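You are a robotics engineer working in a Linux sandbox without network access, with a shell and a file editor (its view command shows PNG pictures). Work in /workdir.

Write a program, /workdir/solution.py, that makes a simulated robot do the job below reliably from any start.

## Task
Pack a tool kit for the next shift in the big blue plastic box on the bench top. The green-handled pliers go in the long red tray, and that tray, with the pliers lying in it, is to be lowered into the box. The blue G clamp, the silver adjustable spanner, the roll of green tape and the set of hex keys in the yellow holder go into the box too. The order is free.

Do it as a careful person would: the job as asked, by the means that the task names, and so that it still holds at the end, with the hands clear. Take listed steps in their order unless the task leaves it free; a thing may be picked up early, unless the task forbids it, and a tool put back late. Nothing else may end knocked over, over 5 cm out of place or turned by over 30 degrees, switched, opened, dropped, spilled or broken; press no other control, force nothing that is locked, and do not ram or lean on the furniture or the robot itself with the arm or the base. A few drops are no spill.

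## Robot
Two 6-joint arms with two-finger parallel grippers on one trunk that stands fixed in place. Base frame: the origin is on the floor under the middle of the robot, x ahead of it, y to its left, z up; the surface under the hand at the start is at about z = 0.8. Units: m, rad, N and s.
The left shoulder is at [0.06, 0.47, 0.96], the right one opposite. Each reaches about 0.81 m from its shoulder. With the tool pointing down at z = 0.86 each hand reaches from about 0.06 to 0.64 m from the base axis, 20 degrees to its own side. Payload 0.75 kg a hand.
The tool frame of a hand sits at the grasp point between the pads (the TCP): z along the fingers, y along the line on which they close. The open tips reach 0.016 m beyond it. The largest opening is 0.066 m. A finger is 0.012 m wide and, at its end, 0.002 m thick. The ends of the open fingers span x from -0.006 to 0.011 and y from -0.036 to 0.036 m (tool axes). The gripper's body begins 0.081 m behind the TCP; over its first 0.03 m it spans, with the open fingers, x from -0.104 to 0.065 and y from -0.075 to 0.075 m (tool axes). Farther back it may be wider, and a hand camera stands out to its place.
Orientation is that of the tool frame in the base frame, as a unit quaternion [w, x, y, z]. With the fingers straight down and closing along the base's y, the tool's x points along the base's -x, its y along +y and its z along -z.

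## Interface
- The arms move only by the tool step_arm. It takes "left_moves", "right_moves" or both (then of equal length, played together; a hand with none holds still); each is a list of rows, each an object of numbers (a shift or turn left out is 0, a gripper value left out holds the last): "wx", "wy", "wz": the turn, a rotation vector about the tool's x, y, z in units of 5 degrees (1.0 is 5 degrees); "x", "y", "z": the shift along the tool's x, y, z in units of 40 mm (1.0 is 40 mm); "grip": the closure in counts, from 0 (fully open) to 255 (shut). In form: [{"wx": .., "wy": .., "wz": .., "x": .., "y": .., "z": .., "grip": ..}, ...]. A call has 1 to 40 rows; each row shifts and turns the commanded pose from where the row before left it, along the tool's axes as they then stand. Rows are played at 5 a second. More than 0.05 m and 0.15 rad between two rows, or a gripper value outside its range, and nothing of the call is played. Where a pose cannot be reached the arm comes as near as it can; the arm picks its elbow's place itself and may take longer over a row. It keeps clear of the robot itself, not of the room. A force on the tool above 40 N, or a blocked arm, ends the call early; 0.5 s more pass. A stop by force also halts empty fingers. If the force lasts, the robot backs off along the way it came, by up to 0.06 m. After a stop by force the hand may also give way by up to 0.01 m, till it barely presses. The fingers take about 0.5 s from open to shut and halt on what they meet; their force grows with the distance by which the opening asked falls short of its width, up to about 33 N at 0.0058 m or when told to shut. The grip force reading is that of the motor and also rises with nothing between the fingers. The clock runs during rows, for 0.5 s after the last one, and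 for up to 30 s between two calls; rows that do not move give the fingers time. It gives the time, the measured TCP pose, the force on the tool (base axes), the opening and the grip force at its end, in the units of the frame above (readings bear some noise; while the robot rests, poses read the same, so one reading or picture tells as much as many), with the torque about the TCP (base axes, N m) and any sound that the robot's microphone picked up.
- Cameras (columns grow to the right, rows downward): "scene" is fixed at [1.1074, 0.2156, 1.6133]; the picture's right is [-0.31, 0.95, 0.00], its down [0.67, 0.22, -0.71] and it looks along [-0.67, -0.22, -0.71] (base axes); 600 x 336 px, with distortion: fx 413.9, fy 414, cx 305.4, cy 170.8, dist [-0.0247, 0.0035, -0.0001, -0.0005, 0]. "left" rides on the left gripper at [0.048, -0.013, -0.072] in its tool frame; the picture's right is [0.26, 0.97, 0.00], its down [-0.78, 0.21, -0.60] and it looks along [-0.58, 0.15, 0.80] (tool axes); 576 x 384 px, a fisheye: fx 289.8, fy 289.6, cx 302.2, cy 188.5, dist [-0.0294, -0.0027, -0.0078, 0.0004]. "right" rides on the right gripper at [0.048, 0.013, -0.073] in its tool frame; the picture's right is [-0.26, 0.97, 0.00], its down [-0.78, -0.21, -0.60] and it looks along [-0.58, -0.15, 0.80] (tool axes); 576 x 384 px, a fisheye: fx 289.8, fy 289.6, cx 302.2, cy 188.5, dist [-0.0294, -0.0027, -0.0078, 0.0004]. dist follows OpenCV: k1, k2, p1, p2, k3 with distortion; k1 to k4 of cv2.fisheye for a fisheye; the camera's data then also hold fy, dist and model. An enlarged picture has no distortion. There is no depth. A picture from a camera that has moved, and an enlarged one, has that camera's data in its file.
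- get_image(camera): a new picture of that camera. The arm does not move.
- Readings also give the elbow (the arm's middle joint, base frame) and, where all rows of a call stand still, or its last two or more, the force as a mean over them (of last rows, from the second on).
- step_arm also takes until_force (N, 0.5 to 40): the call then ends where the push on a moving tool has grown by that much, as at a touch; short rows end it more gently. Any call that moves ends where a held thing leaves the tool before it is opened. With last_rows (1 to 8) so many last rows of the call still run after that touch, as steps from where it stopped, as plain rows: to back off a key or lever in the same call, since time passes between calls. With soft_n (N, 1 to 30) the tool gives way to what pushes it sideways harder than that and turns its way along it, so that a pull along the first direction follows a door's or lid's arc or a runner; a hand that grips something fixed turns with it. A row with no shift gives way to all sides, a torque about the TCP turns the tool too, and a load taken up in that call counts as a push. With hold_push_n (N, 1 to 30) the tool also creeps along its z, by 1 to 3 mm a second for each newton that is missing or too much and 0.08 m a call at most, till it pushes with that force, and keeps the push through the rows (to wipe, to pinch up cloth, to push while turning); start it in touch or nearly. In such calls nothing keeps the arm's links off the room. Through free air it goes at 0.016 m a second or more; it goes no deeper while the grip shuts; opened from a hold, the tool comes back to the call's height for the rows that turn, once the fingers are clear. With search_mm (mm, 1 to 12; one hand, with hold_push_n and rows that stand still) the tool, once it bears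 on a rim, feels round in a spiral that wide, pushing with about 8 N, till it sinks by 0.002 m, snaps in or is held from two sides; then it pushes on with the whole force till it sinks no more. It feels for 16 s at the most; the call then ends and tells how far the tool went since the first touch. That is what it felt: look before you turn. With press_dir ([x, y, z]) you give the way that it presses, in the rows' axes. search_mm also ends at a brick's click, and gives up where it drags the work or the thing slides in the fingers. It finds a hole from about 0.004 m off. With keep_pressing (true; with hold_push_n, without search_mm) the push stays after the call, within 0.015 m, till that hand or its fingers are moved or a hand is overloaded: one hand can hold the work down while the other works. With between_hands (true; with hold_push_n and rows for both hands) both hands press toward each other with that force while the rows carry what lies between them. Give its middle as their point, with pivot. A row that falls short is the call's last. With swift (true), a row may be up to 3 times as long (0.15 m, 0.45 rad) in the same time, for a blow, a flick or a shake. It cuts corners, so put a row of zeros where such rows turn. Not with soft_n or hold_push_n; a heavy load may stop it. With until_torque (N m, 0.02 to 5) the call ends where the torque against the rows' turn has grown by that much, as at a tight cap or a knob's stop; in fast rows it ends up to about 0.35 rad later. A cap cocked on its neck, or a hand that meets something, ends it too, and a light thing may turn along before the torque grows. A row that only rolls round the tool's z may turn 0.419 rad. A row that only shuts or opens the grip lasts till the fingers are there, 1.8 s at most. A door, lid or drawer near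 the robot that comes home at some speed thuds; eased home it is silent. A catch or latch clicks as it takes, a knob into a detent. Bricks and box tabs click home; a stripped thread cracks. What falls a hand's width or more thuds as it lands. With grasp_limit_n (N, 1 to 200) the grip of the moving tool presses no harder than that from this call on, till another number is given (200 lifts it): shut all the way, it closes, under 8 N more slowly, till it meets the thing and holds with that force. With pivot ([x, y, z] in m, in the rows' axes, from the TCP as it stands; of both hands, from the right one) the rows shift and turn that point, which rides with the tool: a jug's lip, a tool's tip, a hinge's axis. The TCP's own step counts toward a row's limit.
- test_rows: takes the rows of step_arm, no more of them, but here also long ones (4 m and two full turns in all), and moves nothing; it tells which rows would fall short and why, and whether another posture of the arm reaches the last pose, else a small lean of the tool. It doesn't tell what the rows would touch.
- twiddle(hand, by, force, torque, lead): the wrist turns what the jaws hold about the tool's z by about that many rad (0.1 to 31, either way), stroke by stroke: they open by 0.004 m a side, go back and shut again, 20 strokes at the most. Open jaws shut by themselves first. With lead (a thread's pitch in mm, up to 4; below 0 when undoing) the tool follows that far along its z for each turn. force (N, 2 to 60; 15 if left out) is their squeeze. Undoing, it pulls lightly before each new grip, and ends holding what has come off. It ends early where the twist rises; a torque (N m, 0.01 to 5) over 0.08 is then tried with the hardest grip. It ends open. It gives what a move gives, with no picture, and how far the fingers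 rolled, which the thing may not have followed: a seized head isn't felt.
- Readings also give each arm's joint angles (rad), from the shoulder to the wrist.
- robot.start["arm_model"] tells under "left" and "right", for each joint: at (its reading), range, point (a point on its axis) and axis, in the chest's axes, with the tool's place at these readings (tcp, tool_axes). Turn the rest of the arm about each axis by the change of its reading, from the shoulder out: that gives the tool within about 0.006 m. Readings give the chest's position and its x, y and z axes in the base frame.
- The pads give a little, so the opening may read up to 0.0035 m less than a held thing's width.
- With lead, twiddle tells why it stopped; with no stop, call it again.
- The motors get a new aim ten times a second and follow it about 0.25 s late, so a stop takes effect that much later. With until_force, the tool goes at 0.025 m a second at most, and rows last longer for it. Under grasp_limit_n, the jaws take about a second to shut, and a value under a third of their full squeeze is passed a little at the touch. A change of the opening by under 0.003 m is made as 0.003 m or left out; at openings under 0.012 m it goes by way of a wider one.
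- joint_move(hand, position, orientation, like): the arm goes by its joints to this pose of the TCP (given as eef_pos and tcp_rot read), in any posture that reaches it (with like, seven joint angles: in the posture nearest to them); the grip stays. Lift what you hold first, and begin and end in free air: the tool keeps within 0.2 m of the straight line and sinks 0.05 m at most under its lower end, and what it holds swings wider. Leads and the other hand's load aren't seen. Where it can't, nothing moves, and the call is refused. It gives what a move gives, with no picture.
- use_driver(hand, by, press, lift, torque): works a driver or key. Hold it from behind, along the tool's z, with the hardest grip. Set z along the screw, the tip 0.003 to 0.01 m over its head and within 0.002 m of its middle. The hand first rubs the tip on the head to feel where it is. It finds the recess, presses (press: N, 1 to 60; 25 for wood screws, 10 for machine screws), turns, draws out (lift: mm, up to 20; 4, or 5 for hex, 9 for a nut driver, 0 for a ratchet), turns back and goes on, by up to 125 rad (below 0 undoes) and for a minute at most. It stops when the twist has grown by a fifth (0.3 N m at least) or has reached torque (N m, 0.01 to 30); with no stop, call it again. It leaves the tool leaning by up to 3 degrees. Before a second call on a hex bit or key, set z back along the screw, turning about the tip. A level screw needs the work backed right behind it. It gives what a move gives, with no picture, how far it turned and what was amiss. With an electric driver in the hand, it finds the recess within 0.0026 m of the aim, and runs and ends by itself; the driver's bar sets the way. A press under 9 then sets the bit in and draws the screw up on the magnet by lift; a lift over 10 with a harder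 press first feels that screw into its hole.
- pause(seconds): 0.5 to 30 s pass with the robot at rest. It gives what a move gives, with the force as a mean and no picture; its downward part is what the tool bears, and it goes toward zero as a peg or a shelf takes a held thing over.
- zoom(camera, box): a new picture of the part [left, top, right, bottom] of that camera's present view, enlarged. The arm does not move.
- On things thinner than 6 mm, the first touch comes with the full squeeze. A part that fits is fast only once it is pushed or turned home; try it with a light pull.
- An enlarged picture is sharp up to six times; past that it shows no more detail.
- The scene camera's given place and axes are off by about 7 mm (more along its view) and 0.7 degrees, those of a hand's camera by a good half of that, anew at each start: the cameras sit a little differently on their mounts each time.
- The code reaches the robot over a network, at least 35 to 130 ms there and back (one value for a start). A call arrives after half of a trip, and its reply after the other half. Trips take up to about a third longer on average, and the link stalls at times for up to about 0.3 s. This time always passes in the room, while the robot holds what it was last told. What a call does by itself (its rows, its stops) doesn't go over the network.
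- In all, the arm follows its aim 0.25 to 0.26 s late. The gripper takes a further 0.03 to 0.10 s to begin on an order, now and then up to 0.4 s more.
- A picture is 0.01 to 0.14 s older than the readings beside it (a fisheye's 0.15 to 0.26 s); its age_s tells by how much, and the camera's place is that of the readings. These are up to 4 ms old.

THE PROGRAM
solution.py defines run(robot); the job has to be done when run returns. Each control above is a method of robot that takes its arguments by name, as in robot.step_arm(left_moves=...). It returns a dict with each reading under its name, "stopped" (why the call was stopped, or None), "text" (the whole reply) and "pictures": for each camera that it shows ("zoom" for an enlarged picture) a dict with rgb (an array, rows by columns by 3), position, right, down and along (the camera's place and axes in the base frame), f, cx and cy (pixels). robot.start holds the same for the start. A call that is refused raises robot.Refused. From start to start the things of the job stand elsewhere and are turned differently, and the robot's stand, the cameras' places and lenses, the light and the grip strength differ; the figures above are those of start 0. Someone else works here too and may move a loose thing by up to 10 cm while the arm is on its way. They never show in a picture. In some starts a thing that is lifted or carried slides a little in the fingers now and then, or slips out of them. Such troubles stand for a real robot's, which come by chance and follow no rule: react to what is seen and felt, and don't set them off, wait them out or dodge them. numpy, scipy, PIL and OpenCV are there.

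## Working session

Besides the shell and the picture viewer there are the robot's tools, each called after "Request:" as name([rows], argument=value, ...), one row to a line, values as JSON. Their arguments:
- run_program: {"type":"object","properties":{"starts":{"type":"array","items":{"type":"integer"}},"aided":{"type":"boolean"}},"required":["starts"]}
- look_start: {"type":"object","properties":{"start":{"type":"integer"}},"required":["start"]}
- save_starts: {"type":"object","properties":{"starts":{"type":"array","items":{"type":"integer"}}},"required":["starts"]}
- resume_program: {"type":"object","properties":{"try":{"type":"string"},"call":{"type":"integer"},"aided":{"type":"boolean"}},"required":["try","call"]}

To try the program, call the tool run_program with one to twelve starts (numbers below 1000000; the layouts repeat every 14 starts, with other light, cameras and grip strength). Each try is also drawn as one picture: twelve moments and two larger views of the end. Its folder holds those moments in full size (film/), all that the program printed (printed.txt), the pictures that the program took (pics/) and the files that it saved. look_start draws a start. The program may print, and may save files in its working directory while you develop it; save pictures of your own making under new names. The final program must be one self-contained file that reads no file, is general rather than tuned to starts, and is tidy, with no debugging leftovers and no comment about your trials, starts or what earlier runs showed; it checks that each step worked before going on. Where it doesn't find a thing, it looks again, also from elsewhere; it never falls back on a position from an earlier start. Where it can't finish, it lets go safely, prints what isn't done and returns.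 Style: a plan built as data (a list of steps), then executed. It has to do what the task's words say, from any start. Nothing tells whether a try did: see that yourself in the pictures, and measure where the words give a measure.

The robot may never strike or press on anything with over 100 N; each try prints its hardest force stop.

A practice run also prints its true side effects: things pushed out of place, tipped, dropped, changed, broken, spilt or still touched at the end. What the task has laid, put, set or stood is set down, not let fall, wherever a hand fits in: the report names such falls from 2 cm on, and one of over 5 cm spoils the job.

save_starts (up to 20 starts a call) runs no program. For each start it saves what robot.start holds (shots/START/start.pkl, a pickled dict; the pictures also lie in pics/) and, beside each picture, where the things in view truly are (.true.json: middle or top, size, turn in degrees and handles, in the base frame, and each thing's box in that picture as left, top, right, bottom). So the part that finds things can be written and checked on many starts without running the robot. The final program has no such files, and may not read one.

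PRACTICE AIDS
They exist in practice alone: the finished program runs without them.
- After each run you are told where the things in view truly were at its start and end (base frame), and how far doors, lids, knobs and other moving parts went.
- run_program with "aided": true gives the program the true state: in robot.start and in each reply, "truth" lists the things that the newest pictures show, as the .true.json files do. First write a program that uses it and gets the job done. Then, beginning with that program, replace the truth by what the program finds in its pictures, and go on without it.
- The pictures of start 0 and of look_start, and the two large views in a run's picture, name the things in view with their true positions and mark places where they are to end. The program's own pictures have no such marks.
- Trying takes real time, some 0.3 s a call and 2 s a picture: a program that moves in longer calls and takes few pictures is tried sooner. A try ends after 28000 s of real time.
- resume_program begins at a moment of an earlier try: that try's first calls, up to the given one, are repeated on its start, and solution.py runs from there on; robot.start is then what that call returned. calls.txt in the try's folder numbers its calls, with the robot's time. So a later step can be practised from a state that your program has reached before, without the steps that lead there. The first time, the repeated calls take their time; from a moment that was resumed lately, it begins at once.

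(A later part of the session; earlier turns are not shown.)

```bash
cd /workdir/dev && sed -n 296,322p p2.py; cat devlog.py; cat mk.sh; cat sm.sh; cat tr.sh; cat lg.sh; cat exp1.py; cat q3.py; cat load.py; ls ../runs | tail -30
```

```text
        count = int(max(norm(change[:3]) / pace, norm(change[3:]) / (4 * pace))) + 1
        between = [ends[0] + change * share for share in np.arange(1, count + 1) / count]
        between = [frame(turn([0, 0, p[6]]) @ turn(p[3:6]), p[:3]) for p in between]
        reach = np.clip(max(norm(self.span(start)), norm(self.span(goal))), EASY_REACH, REACH + 0.003)
        return [self.drawn_in(reading, reach, self.span(reading)) for reading in between]

    def play(self, rows, **options):
        """Play rows; gives why they were stopped, if they were."""
        for first in range(0, len(rows), 40):
            before = self.reading
            reply = self.link.call("step_arm", **{self.side + "_moves": rows[first:first + 40]}, **options)
            moved = untwist(inv(before) @ self.reading)
            self.chart.loosen(self.side, spread(3, 3, 3, 1, 1, 1) * (norm(moved[:3]) / 0.3 + norm(moved[3:]) / 1.5))
            if reply["stopped"]:
                return reply["stopped"]
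        return None

    def aims(self, path):
        """The commands that lead the soft joints along a path of readings, beginning with the present one."""
        weight = np.array([0, 0, -self.load.weight if self.load else 0])
        idle = [IDLE + self.torques(reading, weight, np.cross(weight, WRIST * reading[:3, 2])) for reading in path]
        joints = self.joints(np.array(path))
        shares = [(self.effort - idle[0]) / self.friction(path[0])]
        limits = np.clip(shares[0], -1.5, -0.95), np.clip(shares[0], 0.95, 1.5)
        for change in np.diff(joints, axis=0):
            shares.append(np.clip(shares[-1] + 600 * change, *limits))
        return joints + GIVE * (np.array(idle) + np.array(shares) * [self.friction(reading) for reading in path])
"""Development harness: logs what main.py does, with overlays, and compares with the truth when aided."""
import sys,time,os,pickle,traceback
import numpy as np, cv2
import main as M
from numpy.linalg import inv,norm
np.set_printoptions(suppress=True,linewidth=200,precision=1)
NAMES={'parts tote':'box','pin tray':'tray','pliers':'pliers','g clamp':'clamp','adjustable spanner':'spanner','insulating tape':'tape','hex key set':'hex keys','oil bottle':'bottle'}
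S=dict(n=0,truth={},t=0,views=[],job=None,calls=0)
F=None
def log(*a):
    print(f"[{S['t']:6.1f}]",*a,file=F,flush=True)
def p6(T):
    yaw=M.yaw_of(T); lean=M.untwist(M.frame(M.turn([0,0,-yaw])@T[:3,:3]))[3:5]
    return '(%.1f %.1f %.1f | %.1f %.1f yaw %.1f)'%(*(T[:3,3]*1000),*np.degrees(lean),np.degrees(yaw))
def wrap(obj,name,after=None,before=None):
    f=getattr(obj,name)
    def g(*a,**k):
        if before: before(*a,**k)
        r=f(*a,**k)
        if after: after(r,*a,**k)
        return r
    setattr(obj,name,g)
def flush():
    for v in S['views']:
        cv2.imwrite(f'ov/{v.number:03d}.jpg',v.draw,[cv2.IMWRITE_JPEG_QUALITY,88])
    S['views']=S['views'][-6:]
def draw(view,colour,contour,m,label,col):
    if not hasattr(view,'draw'): return
    eye=inv(m.pose)[:3,3]; pts,ways=contour(eye,max(.003,5*norm(eye)/view.f))
    uv=view.pixels(M.apply(m.pose,pts))
    for u in uv:
        if np.isfinite(u).all() and abs(u).max()<2000: cv2.circle(view.draw,(int(round(u[0])),int(round(u[1]))),1,col,-1)
    c=np.clip(np.median(uv,0),[0,12],[480,370]); cv2.putText(view.draw,label,(int(c[0]),int(c[1])),0,.4,col,1)
def install(robot):
    global F
    F=open('log.txt','w'); os.makedirs('ov',exist_ok=True); os.makedirs('shots',exist_ok=True)
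    def truth(r):
        for t in r.get('truth') or []:
            if t['name'] in NAMES: S['truth'][NAMES[t['name']]]=t
    truth(robot.start)
    def view_init(r,v,pic,*a,**k):
        v.number=S['n']; S['n']+=1; v.draw=np.ascontiguousarray(pic['rgb'][...,::-1]); S['views'].append(v)
        cv2.putText(v.draw,str(v.number),(4,16),0,.6,(0,255,255),2)
    wrap(M.View,'__init__',view_init)
    def called(r,link,control,**k):
        S['t']=r.get('t',S['t']); truth(r); S['calls']+=1
        if control=='step_arm':
            for side in M.SIDES:
                rows=k.get(side+'_moves')
                if rows:
                    o={a:b for a,b in k.items() if 'moves' not in a}
                    S['line']=f"   #{S['calls']} {side[0]}{len(rows)}{'g' if o else ''} F {np.array(r[side+'_contact_force']).round().astype(int)} w {r[side+'_width']*1000:.1f}"+(' STOP '+r['stopped'].replace('the force on the tool changed by as much as was asked; the commanded pose now lies on the row','').replace("'s line, as far along as the tool got",'guard') if r['stopped'] else '')
                    if 'grip' in rows[0]: log(S['line'],'grip %.0f'%rows[0]['grip'],'gf %.1f'%r[side+'_gripper_force'])
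            extra=[l for l in r['text'].split('\n') if l and not l.startswith(('t:','left_','right_','chest','left joints','right joints'))]
            extra=[l for l in extra if 'as was asked' not in l and 'stops so far' not in l and 'passed its limit' not in l]
            if extra: log('   TEXT',extra)
    wrap(M.Link,'call',called)
    def moved(r,arm,goal,*a,**k):
        poses=[goal]
        d=M.untwist(inv(poses[-1])@arm.pose)
        log(S['line'],f"-> {p6(poses[-1])} miss {(arm.pose[:3,3]-poses[-1][:3,3])*1000} {np.degrees(norm(d[3:])):.1f} L{1000*norm(arm.span(arm.reading)):.0f} b{arm.burden(-1):.1f}/{arm.burden(1):.1f}")
    wrap(M.Arm,'move',moved)
    fit=M.fit
    def fit2(view,colour,contour,*a,**k):
        m=fit(view,colour,contour,*a,**k); S['last']=(view,colour,contour,m); return m
    M.fit=fit2
    def err(chart,name):
        t=S['truth'].get(name)
        if not t: return ''
        P=chart.poses[name]; c=P[:3,3]+(P[:3,1]*-.0075 if name=='pliers' else 0); per=chart.shapes[name].period
        return 'err %s yaw %.1f'%((c-[*t['centre'][:2],t['foot_top_z'][0]])*1000,np.degrees(M.wrap(M.yaw_of(P)-np.radians(t['yaw']),per)) if per else 0)
    def tracked(r,chart,shot,name):
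        m=S['last'][3]
        if m.in_view>.1:
            draw(*S['last'],f'{name} {m.support:.2f}',(0,255,0) if r[1] else (0,0,255))
            log(f"  v{shot.view.number} {shot.sensor} track {name} {m.support:.2f}/{m.in_view:.2f} {'ok' if r[1] else 'FAIL'} {p6(chart.poses[name])} {err(chart,name)}")
    wrap(M.Map,'track',tracked)
    def sought(r,chart,shot,name,area):
        log(f"  v{shot.view.number} {shot.sensor} seek {name}",[f'{m.support:.2f}/{m.in_view:.2f}@{((chart.camera(shot)@m.pose)[:2,3]*1000).round()}' for s,m in r[:3]])
        for s,m in r[:1]: draw(shot.view,s.colour,s.contour,m,f'{name}? {m.score:.2f}',(255,0,255))
    wrap(M.Map,'seek',sought)
    wrap(M.Map,'adopt',lambda r,chart,shot,name,*a:log(f"  v{shot.view.number} adopt {name} {p6(chart.poses[name])} {err(chart,name)}"))
    def shot_done(r,job,*a,**k):
        if r is None: return
        v=r.view; e=cv2.Canny((v.blind*255).astype(np.uint8),50,100)>0; v.draw[e]=(255,255,0)
        loads={a.side:(a.load.hold.name,a.load.pose,M.SHAPES[a.load.hold.name].index(a.load.hold.shape),a.read('width')) for a in job.arms if a.load}
        pickle.dump(dict(pic=v.picture,white=v.white,blind=np.packbits(v.blind>0),sensor=r.sensor,anchor=r.anchor,mount=r.mount,poses=job.chart.poses,cov=job.chart.covariance,shapes={n:M.SHAPES[n].index(s) for n,s in job.chart.shapes.items()},loads=loads,truth=dict(S['truth']),widths={a.side:a.read('width') for a in job.arms}),open(f'shots/{v.number:03d}.pkl','wb'))
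        flush()
    wrap(M.Scout,'hand_shot',shot_done); wrap(M.Scout,'scene_shot',shot_done)
    def loaded(m,job,arm,view):
        draw(*S['last'][:3],m,f'held {m.support:.2f}',(0,255,255))
        log(f"  v{view.number} held {m.support:.2f}/{m.in_view:.2f} in hand {p6(inv(arm.load.pose))} world {p6(arm.pose@inv(arm.load.pose))}")
    wrap(M.Scout,'measure_load',loaded)
    wrap(M.Packer,'pick',before=lambda job,h:log(f"PICK {h.name} {h.arm.side} cost {h.cost:.2f} hand {p6(h.pose)} armerr {np.degrees(M.untwist(job.chart.poses[h.arm.side])[3:])} {job.chart.poses[h.arm.side][:3,3]*1000}"))
    wrap(M.Packer,'lay',before=lambda job,*a:log("LAY"))
    wrap(M.Packer,'choose',lambda r,job,step,holds,later:log("CHOSE",step.thing,holds.index(r[0]),p6(r[1]),'L %.0f'%(1000*norm(r[0].arm.span(r[0].arm.as_read(M.shift(z=.14)@job.chart.poses[step.holder]@r[1]@r[0].pose))))))
    wrap(M.Packer,'set_aside',before=lambda job,n:log('ASIDE',n))
    wrap(M.Packer,'review',before=lambda job:log("REVIEW"))
    wrap(M.Scout,'find',before=lambda job,n:log("FIND",n,'cpu %.0f'%time.process_time()))
    wrap(M.Trouble,'__init__',before=lambda t,*a:log("TROUBLE",*a))
def run(robot):
    install(robot)
    try: M.run(robot)
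    except Exception:
        traceback.print_exc(); log(traceback.format_exc())
    flush(); log('END cpu %.0f calls %d views %d'%(time.process_time(),S['calls'],S['n']))
cd /workdir/dev; cat p1.py p2.py p3.py > main.py; python -c "import devlog"
cat > ../solution.py <<'X'
import sys; sys.path.insert(0,'/workdir/dev')
from devlog import run
X
for r in "$@"; do echo "== $r"; grep "PICK\|CHOSE\|held\|TROUBLE\|STOP\|FIND\|REVIEW\|ASIDE\|END\|TEXT\|Error\|grip 255" /workdir/runs/$r/log.txt | sed 's/armerr.*//; s/stopped in //; s/the force on the tool //' | cut -c1-150; done
for r in "$@"; do echo "== $r"; grep "TROUBLE\|STOP\|ASIDE\|END\|Error" /workdir/runs/$r/log.txt | grep -v "guard" | sed 's/armerr.*//; s/stopped in //; s/the force on the tool //' | cut -c1-170; done
# lg.sh RUN from to [pattern to drop]
awk -v a=$2 -v b=$3 '{t=substr($0,2,6)+0} t>=a&&t<=b' /workdir/runs/$1/log.txt | grep -v "stops so far\|${4:-track\|seek}" | sed 's/stopped in //; s/the force on the tool //; s/(the readings.*measured one//; s/ (right hand)//; s/ (left hand)//' | cut -c1-175
import devlog, main as M, numpy as np, traceback
from main import *
def run(robot):
    devlog.install(robot)
    p=Packer(robot,PLAN); p.survey()
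    for name,x,w in [('pliers',0.029,0.033),('tape',0,0),('pliers',0.047,0.024),('hex keys',0,0),('pliers',0.010,0.046),('tape',0,0)]*2:
        try:
            if x: PLIERS.grips[:]=[Grip(x,0,0,w,0.064,0.002,pitch=25,roll=0)]
            p.inspect([name]); h=p.holds(name)[0]; arm=h.arm; out=[]
            p.pick(h)
            def note():
                p.hand_shot(arm); s=untwist(inv(arm.load.hold.pose)@arm.load.pose); d=apply(arm.load.pose,PINCH)-apply(arm.load.hold.pose,PINCH); out.append('%.0f/%.0f(%.0f,%.0f)'%(np.degrees(s[4]),np.degrees(s[3]),d[0]*1000,d[2]*1000))
            P=arm.pose; Q=arm.drawn_in(shift(z=.1)@P,.55)
            note(); arm.go(Q,0.015); arm.go(Q@flat(-.04,0,.3),0.02); arm.go(Q,0.02); note(); arm.lower(P); note()
            print(name,x,'w %.1f'%(arm.load.width*1000),*out)
            p.put(arm,arm.load.origin)
        except Trouble as e:
            print(name,x,*out,str(e)[:30]); p.recover()
    devlog.flush()
from load import *
from devlog import p6
import time
def pl(a,px):
    S=shift(x=px)@flat(0,0,-a/2*DEG)@shift(x=-px)
    half=[apply(S,p) for p in PLIERS.seen[:len(PLIERS.seen)//2]]
    return replace(PLIERS,seen=both_sides(half))
d,c,shot=load('../runs/012_start2/shots/032.pkl')
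ims=[]
for n in (15,25,29,32,33):
    d,c,shot=load(f'../runs/012_start2/shots/{n:03d}.pkl'); t=d['truth']['pliers']
    out=[]
    for px in (.036,.040,.044,.048):
      for a in range(20,50,1):
        s=pl(a,px); P=flat(.37,.45,(73-a/2)*DEG,.8)
        P=tpose(t,'pliers')@shift(x=px)@flat(0,0,-a/2*DEG)@shift(x=-px)
        m=fit(shot.view,'green',s.contour,inv(c.camera(shot))@P,spread(10,10,1,.5,.5,5),16)
        out.append((round(m.support,2),a,px,m,s))
    out.sort(key=lambda o:-o[0]); print(n,[o[:3] for o in out[:7]],p6(c.camera(shot)@out[0][3].pose))
    m,s=out[0][3:]; im=np.ascontiguousarray(shot.view.picture['rgb'][...,::-1])
    for u in shot.view.pixels(apply(m.pose,s.contour(inv(m.pose)[:3,3],.003)[0])): cv2.circle(im,(int(u[0]),int(u[1])),1,(0,0,255),-1)
    for u in shot.view.pixels(apply(m.pose,[(x,0,.015) for x in (.03,.04,.05)])): cv2.circle(im,(int(u[0]),int(u[1])),2,(255,0,0),-1)
    ims.append(im)
print(t)
tile([ims[0],ims[3]],2,'t.png')
from main import *
import pickle,glob
from tile import tile
np.set_printoptions(suppress=True,linewidth=200,precision=2)
def load(path):
    d=pickle.load(open(path,'rb')); v=View(d['pic'],d['white']); v.blind=np.unpackbits(d['blind'])[:v.blind.size].reshape(v.blind.shape).astype(np.float32)
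    c=Map(); 
    for k in d['poses']:
        if k in c.poses: c.poses[k]=d['poses'][k]
    n=min(len(c.covariance),len(d['cov'])); c.covariance[:n,:n]=d['cov'][:n,:n]; c.shapes={n:SHAPES[n][k] for n,k in d['shapes'].items()}
    return d,c,Shot(v,d['sensor'],d['anchor'],d['mount'])
def tpose(t,name):
    P=flat(*t['centre'][:2],t['yaw']*DEG,max(t['foot_top_z'][0],.8))
    return P@shift(y=.0075) if name=='pliers' else P
def crop(shot,shape,pose,scale=None,colour=False,size=300,draw=True):
    v=shot.view; eye=inv(pose)[:3,3]; pts,ways=shape.contour(eye,.003); uv=v.pixels(apply(pose,pts))
    d,found,inv_,_=v.edges(shape.colour,pose,pts,ways,3); slack=max(1.5,1.2*MM*v.f/norm(eye))
    lo,hi=uv.min(0),uv.max(0); c=(lo+hi)/2; k=size/((hi-lo).max()*1.3)
    A=np.array([[k,0,size/2-k*c[0]],[0,k,size/2-k*c[1]]])
    src=v.picture['rgb'][...,::-1] if not colour else cv2.cvtColor(cv2.normalize(v.colour(shape.colour),None,0,255,cv2.NORM_MINMAX).astype(np.uint8),cv2.COLOR_GRAY2BGR)
    im=cv2.warpAffine(np.ascontiguousarray(src),A,(size,size),flags=cv2.INTER_CUBIC)
    if draw:
      for u,f,i,dd in zip(uv,found,inv_,d):
        p=A@[*u,1]; cv2.circle(im,(int(p[0]),int(p[1])),1,(255,255,0) if not i else (0,255,0) if f and abs(dd)<slack else (0,255,255) if f else (0,0,255),-1)
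    return im
002_start4
003_start0
003_start13
003_start4
003_start6
004_start2
006_start0
007_start0
007_start2
007_start5
008_start0
009_start0
009_start1
010_start0
010_start1
011_start1
011_start2
012_start0
012_start2
012_start7
```

View /workdir/start0/pics/000_scene.png

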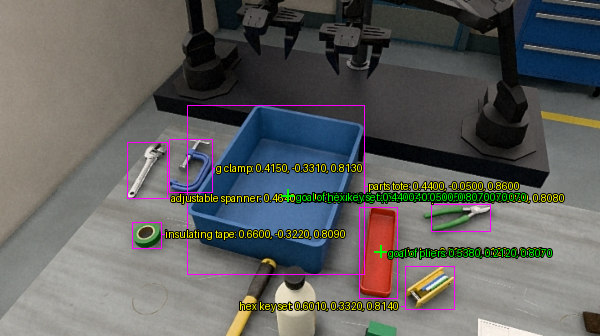

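```bash
cd /workdir/dev && for r in 012_start0 012_start2 012_start7; do echo == $r; cat ../runs/$r/printed.txt | head -40; done; sh sm.sh 012_start2 | head -60
```

```text
== 012_start0
pliers 0.029 w 33.7 -1/-0(-1,-0) -2/0(-1,-1) -4/-1(-0,-1)
tape 0 w 13.7 -0/1(1,-0) -0/1(1,-0) -0/1(2,-0)
pliers 0.047 w 22.6 -2/-1(11,1) -2/3(12,0) -2/2(12,1)
hex keys 0 w 35.5 0/-0(0,0) 0/-0(0,0) 0/-0(0,0)
pliers 0.01 w 47.0 -1/-0(-1,-1) -1/0(-2,-1) -1/-0(-2,-0)
tape 0 w 14.1 0/2(2,-1) 0/2(2,-1) 0/1(1,-1)
pliers 0.029 w 34.0 0/0(-1,0) -1/0(-1,1) -3/-0(-1,0)
tape 0 w 14.1 -0/2(2,0) 0/1(1,0) 1/1(1,0)
pliers 0.047 w 22.6 -2/-1(11,1) -2/3(11,1) -2/3(12,1)
hex keys 0 w 35.5 0/0(0,-0) 0/0(0,-0) 0/0(0,-0)
pliers 0.01 w 47.4 -0/-1(-1,-0) 0/0(-1,0) -0/-0(-1,0)
tape 0 w 14.4 -0/1(4,-0) 0/1(4,-0) 1/1(4,-0)
== 012_start2
pliers 0.029 the pliers is no longer where 
tape 0 w 12.8 -0/-1(2,-0) -0/-1(2,-0) -0/-1(2,-0)
pliers 0.047 -0/-1(2,-0) -0/-1(2,-0) -0/-1(2,-0) the pliers cannot be found
hex keys 0 w 37.1 -6/-9(2,2) -7/-13(3,3) -7/-13(3,3)
pliers 0.01 -6/-9(2,2) -7/-13(3,3) -7/-13(3,3) the pliers cannot be found
tape 0 w 12.9 -1/-1(2,0) -0/-1(2,0) -1/-1(2,0)
pliers 0.029 -1/-1(2,0) -0/-1(2,0) -1/-1(2,0) the pliers cannot be found
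tape 0 w 13.3 -0/-1(3,-1) -0/-1(3,-1) -0/-1(3,-1)
pliers 0.047 -0/-1(3,-1) -0/-1(3,-1) -0/-1(3,-1) the pliers cannot be found
hex keys 0 w 36.9 -6/-9(1,2) -6/-9(1,2) -6/-9(1,1)
pliers 0.01 -6/-9(1,2) -6/-9(1,2) -6/-9(1,1) the pliers cannot be found
tape 0 w 13.6 3/0(-0,0) 3/0(-0,0) 3/0(-0,0)
== 012_start7
pliers 0.029 24/-4(-0,-2) the pliers slipped out of the 
tape 0 w 15.2 1/1(3,0) 4/1(2,-1) 5/-0(3,-1)
pliers 0.047 w 22.6 19/2(-1,1) 25/-2(0,0) 22/-2(0,-1)
hex keys 0 the hex keys is no longer wher
pliers 0.01 w 47.2 -1/-1(-1,2) 3/-1(0,3) 3/-0(0,2)
tape 0 w 14.8 1/1(4,0) 5/0(3,-0) 7/-0(3,-1)
pliers 0.029 w 33.5 23/-2(-0,-1) 85/1(2,-9) 83/2(1,-11)
tape 0 w 15.2 2/-1(2,0) 4/-1(2,-0) 5/-0(2,-0)
pliers 0.047 2/-1(2,0) 4/-1(2,-0) 5/-0(2,-0) the pliers cannot be found
hex keys 0 w 35.5 -5/-2(1,4) -3/-2(1,2) -5/-2(1,4)
pliers 0.01 -5/-2(1,4) -3/-2(1,2) -5/-2(1,4) the pliers cannot be found
tape 0 w 14.8 3/-1(2,-1) 3/-0(2,-1) 4/-0(2,-1)
== 012_start2
[  10.1] FIND pliers cpu 43
[  42.9] PICK pliers left cost 0.00 hand (32.0 0.0 18.0 | 0.0 0.0 yaw 0.0) 
[  62.9] TROUBLE the pliers is no longer where it was
[  66.5] FIND tape cpu 45
[  74.1] PICK tape right cost 0.08 hand (-11.2 -21.2 22.1 | 0.0 -10.0 yaw -30.0) 
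[  96.1]    #52 r2 F [22  4  0] w 12.8 grip 255 gf 32.8
[  99.4]   v20 held 1.00/0.42 in hand (-6.2 23.3 -21.9 | 5.8 8.9 yaw 29.4) world (627.0 -378.0 845.8 | 1.1 -0.8 yaw -3.2)
[ 100.6]   v21 held 1.00/0.41 in hand (-6.2 23.3 -21.9 | 5.8 8.9 yaw 28.7) world (627.4 -377.9 846.7 | 1.3 -0.9 yaw -3.9)
[ 107.8]   v22 held 1.00/0.41 in hand (-6.1 23.3 -22.0 | 5.5 8.9 yaw 28.7) world (612.1 -378.7 944.2 | 1.2 -0.9 yaw -3.8)
[ 116.5]   v23 held 1.00/0.41 in hand (-6.2 23.3 -21.8 | 5.8 8.8 yaw 28.7) world (625.5 -377.2 842.9 | 1.1 -0.4 yaw -3.6)
[ 131.2] FIND pliers cpu 47
[ 261.5] TROUBLE the pliers cannot be found
[ 261.5] FIND hex keys cpu 77
[ 265.7] PICK hex keys left cost 1.64 hand (2.2 3.3 30.6 | 15.0 -25.3 yaw -176.4) 
[ 287.6]    #172 l2 F [-2  2  7] w 37.1 grip 255 gf 32.9
[ 290.8]   v55 held 0.72/0.73 in hand (-11.1 -2.3 -30.4 | 7.3 -31.3 yaw 178.7) world (666.0 297.9 834.0 | -7.4 -6.4 yaw 110.3)
[ 292.0]   v56 held 0.71/0.73 in hand (-11.2 -2.3 -30.6 | 7.3 -31.4 yaw 178.7) world (666.2 298.2 834.6 | -7.5 -6.5 yaw 110.3)
[ 299.5]   v57 held 0.59/0.74 in hand (-11.6 -1.0 -32.0 | 3.7 -32.2 yaw 179.4) world (653.2 303.3 935.9 | -10.7 -6.3 yaw 112.3)
[ 308.9]   v58 held 0.66/0.74 in hand (-11.5 -1.1 -31.9 | 3.5 -31.8 yaw 179.2) world (668.5 296.5 832.0 | -10.8 -6.2 yaw 111.6)
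[ 321.6] FIND pliers cpu 80
[ 455.3] TROUBLE the pliers cannot be found
[ 455.3] FIND tape cpu 104
[ 464.7] PICK tape right cost 0.07 hand (-11.2 -21.2 22.1 | 0.0 -10.0 yaw -30.0) 
[ 486.2]    #293 r2 F [3 1 6] w 12.9 grip 255 gf 33.3
[ 489.4]   v90 held 1.00/0.40 in hand (-5.4 23.4 -20.4 | 6.5 8.4 yaw 29.5) world (625.5 -381.9 840.5 | 1.6 -0.2 yaw -4.8)
[ 490.6]   v91 held 1.00/0.41 in hand (-5.4 23.4 -20.5 | 6.2 8.8 yaw 28.5) world (625.9 -382.0 840.8 | 1.6 -0.1 yaw -5.8)
[ 497.7]   v92 held 1.00/0.40 in hand (-5.3 23.4 -20.4 | 6.4 8.3 yaw 28.9) world (611.6 -382.8 939.4 | 1.7 -0.1 yaw -4.9)
[ 506.1]   v93 held 1.00/0.40 in hand (-5.4 23.5 -20.4 | 6.4 8.6 yaw 28.1) world (625.3 -381.3 838.4 | 1.7 0.1 yaw -6.0)
[ 519.2] FIND pliers cpu 107
[ 636.0] TROUBLE the pliers cannot be found
[ 636.0] FIND tape cpu 126
[ 645.4] PICK tape right cost 0.06 hand (-20.3 12.8 22.1 | 0.0 -10.0 yaw 60.0) 
[ 672.3]    #409 r2 F [17  3  0] w 13.3 grip 255 gf 32.9
[ 675.5]   v122 held 1.00/0.42 in hand (-5.2 -22.7 -18.7 | -8.5 5.4 yaw -61.7) world (623.0 -382.9 847.9 | 1.0 0.3 yaw -8.1)
[ 676.7]   v123 held 1.00/0.42 in hand (-5.3 -22.7 -18.7 | -8.5 5.5 yaw -62.2) world (623.3 -382.8 849.0 | 1.0 0.4 yaw -8.5)
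[ 683.8]   v124 held 1.00/0.42 in hand (-5.1 -22.8 -18.8 | -8.3 5.6 yaw -61.7) world (611.3 -386.2 945.0 | 1.1 0.8 yaw -8.2)
[ 692.3]   v125 held 1.00/0.42 in hand (-5.2 -22.7 -18.7 | -8.4 5.6 yaw -62.0) world (622.0 -382.4 845.0 | 1.0 0.5 yaw -8.0)
[ 706.1] FIND pliers cpu 129
[ 797.3] TROUBLE the pliers cannot be found
[ 797.3] FIND hex keys cpu 144
[ 801.4] PICK hex keys left cost 1.65 hand (2.2 3.3 30.6 | 15.0 -25.3 yaw -176.4) 
[ 823.3]    #509 l2 F [-15   3   3] w 36.9 grip 255 gf 32.9
[ 826.6]   v151 held 0.66/0.73 in hand (-12.1 -2.1 -28.9 | 7.3 -30.5 yaw 178.7) world (667.3 299.0 836.8 | -7.8 -5.3 yaw 111.0)
[ 827.9]   v152 held 0.66/0.73 in hand (-12.1 -2.1 -28.9 | 7.2 -30.7 yaw 178.8) world (667.9 299.2 837.8 | -7.9 -5.5 yaw 111.1)
[ 835.6]   v153 held 0.64/0.73 in hand (-12.3 -2.1 -29.1 | 7.2 -30.9 yaw 178.9) world (649.8 304.7 940.0 | -8.1 -5.4 yaw 111.6)
[ 845.0]   v154 held 0.66/0.72 in hand (-12.1 -2.1 -28.8 | 7.3 -30.7 yaw 178.8) world (668.6 297.5 838.0 | -7.9 -5.2 yaw 111.1)
[ 857.6] FIND pliers cpu 147
[ 968.1] TROUBLE the pliers cannot be found
[ 968.1] FIND tape cpu 169
[ 977.5] PICK tape right cost 0.07 hand (-20.3 12.8 22.1 | 0.0 -10.0 yaw 60.0) 
[1002.8]    #622 r2 F [-9 -1  3] w 13.6 grip 255 gf 33.3
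[1006.1]   v183 held 1.00/0.42 in hand (-4.2 -23.2 -19.5 | -6.2 3.9 yaw -61.1) world (627.8 -382.2 843.4 | 3.6 -1.1 yaw -10.7)
[1007.3]   v184 held 1.00/0.41 in hand (-4.2 -23.2 -19.5 | -6.4 3.6 yaw -63.3) world (628.4 -382.4 844.5 | 3.7 -1.2 yaw -12.8)
[1014.5]   v185 held 1.00/0.42 in hand (-4.2 -23.2 -19.5 | -6.3 3.6 yaw -63.7) world (614.5 -385.1 941.5 | 3.5 -0.7 yaw -13.1)
[1022.6]   v186 held 1.00/0.41 in hand (-4.2 -23.2 -19.5 | -6.4 3.5 yaw -64.3) world (627.6 -382.3 840.0 | 3.5 -0.8 yaw -13.5)
```

```bash
cd /workdir/dev && sed -i 's/s.contour(inv(m.pose)\[:3,3\],.003)\[0\]/tuple(s.contour(inv(m.pose)[:3,3],.003))[0]/' q3.py && python q3.py; sh lg.sh 012_start2 40 66 zzzz
```

```text
15 [(np.float64(1.0), 28, 0.044), (np.float64(1.0), 25, 0.048), (np.float64(1.0), 26, 0.048), (np.float64(0.99), 27, 0.048), (np.float64(0.98), 27, 0.044), (np.float64(0.97), 29, 0.044), (np.float64(0.97), 24, 0.048)] (373.5 446.5 799.5 | 0.2 -0.8 yaw 58.2)
25 [(np.float64(1.0), 25, 0.048), (np.float64(1.0), 26, 0.048), (np.float64(0.99), 26, 0.044), (np.float64(0.99), 27, 0.044), (np.float64(0.99), 28, 0.044), (np.float64(0.99), 27, 0.048), (np.float64(0.97), 24, 0.048)] (374.5 449.4 800.4 | -0.4 -0.0 yaw 59.3)
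29 [(np.float64(0.95), 26, 0.044), (np.float64(0.94), 27, 0.044), (np.float64(0.94), 28, 0.044), (np.float64(0.94), 25, 0.048), (np.float64(0.93), 26, 0.048), (np.float64(0.93), 27, 0.048), (np.float64(0.92), 27, 0.04)] (373.7 445.7 799.8 | 0.2 -0.3 yaw 60.4)
32 [(np.float64(1.0), 27, 0.044), (np.float64(1.0), 26, 0.048), (np.float64(0.99), 25, 0.048), (np.float64(0.99), 27, 0.048), (np.float64(0.97), 28, 0.044), (np.float64(0.96), 26, 0.044), (np.float64(0.95), 28, 0.04)] (373.5 448.0 800.6 | 0.1 -0.3 yaw 59.5)
33 [(np.float64(1.0), 26, 0.044), (np.float64(1.0), 27, 0.044), (np.float64(1.0), 25, 0.048), (np.float64(1.0), 26, 0.048), (np.float64(0.98), 28, 0.04), (np.float64(0.98), 28, 0.044), (np.float64(0.98), 27, 0.048)] (375.2 447.4 801.8 | -0.3 0.2 yaw 59.4)
{'name': 'pliers', 'centre': [0.391, 0.437, 0.808], 'size': [0.173, 0.04, 0.016], 'yaw': 73.0, 'tilt': 1, 'foot_top_z': [0.798, 0.817], 'handles': [[0.371, 0.401, 0.807]]}
[  41.9]    #10 l6 F [ 0 -2  7] w 66.0 -> (286.8 462.0 993.0 | 0.0 0.0 yaw -2.1) miss [0.2 1.6 0.2] 0.3 L325 b-0.1/-16.1
[  42.9]   v12 left track tray 1.00/0.44 ok (456.7 315.8 800.3 | 0.1 -0.0 yaw 7.0) err [0.7 1.8 0.3] yaw -0.0
[  42.9]   v12 left track pliers 1.00/1.00 ok (345.4 460.4 799.8 | 0.0 -0.2 yaw 26.2) err [-0.3  3.7  1.8] yaw 0.2
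[  42.9]   v12 left track hex keys 1.00/0.55 ok (666.2 296.2 799.7 | 0.0 0.0 yaw 105.3) err [ 2.2  1.2 -0.3] yaw -0.7
[  42.9] PICK pliers left cost 0.00 hand (32.0 0.0 18.0 | 0.0 0.0 yaw 0.0) armerr [-3.2 -0.2 -1.9] [-1.5  0.2  1.3]
[  44.3]    #13 l2 F [-1 -2  5] w 66.0 grip 8 gf 0.1
[  46.3]    #14 l7 F [-13   0  -4] w 66.0 -> (374.6 474.6 978.0 | 0.0 -0.2 yaw 26.1) miss [ 0.6 -1.7 -1.3] 0.4 L384 b-0.2/-14.2
[  46.3]   v13 scene track box 0.85/0.89 ok (482.6 0.5 800.3 | -0.2 -0.1 yaw 90.1) err [2.6 0.5 0.3] yaw 0.1
[  46.3]   v13 scene track tray 1.00/1.00 ok (456.9 315.7 800.3 | 0.1 -0.0 yaw 6.9) err [0.9 1.7 0.3] yaw -0.1
[  46.3]   v13 scene track clamp 0.95/0.79 ok (457.3 -273.3 800.0 | -0.5 0.2 yaw -24.5) err [4.3 2.7 0. ] yaw -0.5
[  46.3]   v13 scene track spanner 0.61/1.00 FAIL (413.4 -445.0 800.0 | 0.0 0.0 yaw -24.9) err [11.4 -2.  -0. ] yaw 1.1
[  46.3]   v13 scene track tape 1.00/1.00 ok (628.6 -378.7 799.9 | 0.0 -0.0 yaw -1.4) err [ 6.6  3.3 -0.1] yaw 0.0
[  46.3]   v13 scene track hex keys 0.96/1.00 ok (666.1 296.2 799.7 | 0.0 0.0 yaw 105.3) err [ 2.1  1.2 -0.3] yaw -0.7
[  47.7]   v14 left track tray 1.00/0.42 ok (456.9 315.5 800.3 | 0.1 -0.0 yaw 6.9) err [0.9 1.5 0.3] yaw -0.1
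[  47.7]   v14 left track pliers 1.00/0.41 ok (345.8 460.6 799.8 | 0.0 -0.2 yaw 26.0) err [0.1 3.9 1.8] yaw 0.0
[  49.4]    #18 l4 F [-1 -1  4] w 66.0 -> (375.6 475.3 964.8 | -0.1 -0.0 yaw 26.2) miss [ 0.5  0.8 -0.4] 0.2 L378 b-0.8/-14.9
[  50.8]    #19 l4 F [3 0 8] w 66.0 -> (375.5 475.3 952.9 | -0.1 -0.0 yaw 26.2) miss [1.1 0.8 0.7] 0.3 L373 b0.4/-13.6
[  52.2]    #20 l4 F [2 1 8] w 66.0 -> (375.3 475.2 941.1 | -0.0 -0.1 yaw 26.2) miss [1.4 0.3 0.6] 0.2 L367 b0.1/-13.9
[  53.6]    #21 l4 F [3 0 7] w 66.0 -> (375.2 475.1 929.2 | -0.0 -0.1 yaw 26.2) miss [-0.2 -0.7 -0.6] 0.1 L359 b0.6/-13.4
[  55.0]    #22 l4 F [2 0 7] w 66.0 -> (375.1 475.0 917.3 | -0.0 -0.1 yaw 26.1) miss [ 0.3 -0.7  0.2] 0.3 L354 b0.1/-14.0
[  56.3]    #23 l4 F [3 1 7] w 66.0 -> (375.0 474.9 905.4 | -0.0 -0.1 yaw 26.1) miss [-0.1  1.   0.5] 0.4 L349 b-0.2/-14.2
[  57.7]    #24 l4 F [3 2 7] w 66.0 -> (374.9 474.9 893.6 | -0.0 -0.1 yaw 26.1) miss [ 0.4  0.5 -0.6] 0.4 L345 b0.0/-14.0
[  59.1]    #25 l4 F [3 0 7] w 66.0 -> (374.7 474.8 881.7 | 0.0 -0.2 yaw 26.1) miss [-0.3 -0.6  0.5] 0.3 L339 b0.2/-13.8
[  60.5]    #26 l4 F [3 0 7] w 66.0 -> (374.6 474.7 869.8 | 0.0 -0.2 yaw 26.0) miss [-0.1 -1.   0.7] 0.5 L335 b-0.4/-14.4
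[  61.8]    #27 l4 F [4 0 7] w 66.0 -> (374.5 474.6 857.9 | 0.0 -0.2 yaw 26.0) miss [-0.3  0.8 -1.7] 0.4 L331 b0.7/-13.4
[  62.9]   v15 left track pliers 0.41/0.51 FAIL (345.8 460.6 799.8 | 0.0 -0.2 yaw 26.0) err [-41.9  16.9   1.8] yaw -47.0
[  62.9]   v15 left seek pliers ['0.59/0.62@[384. 442.]', '0.38/0.78@[373. 391.]']
[  62.9] TROUBLE the pliers is no longer where it was
```

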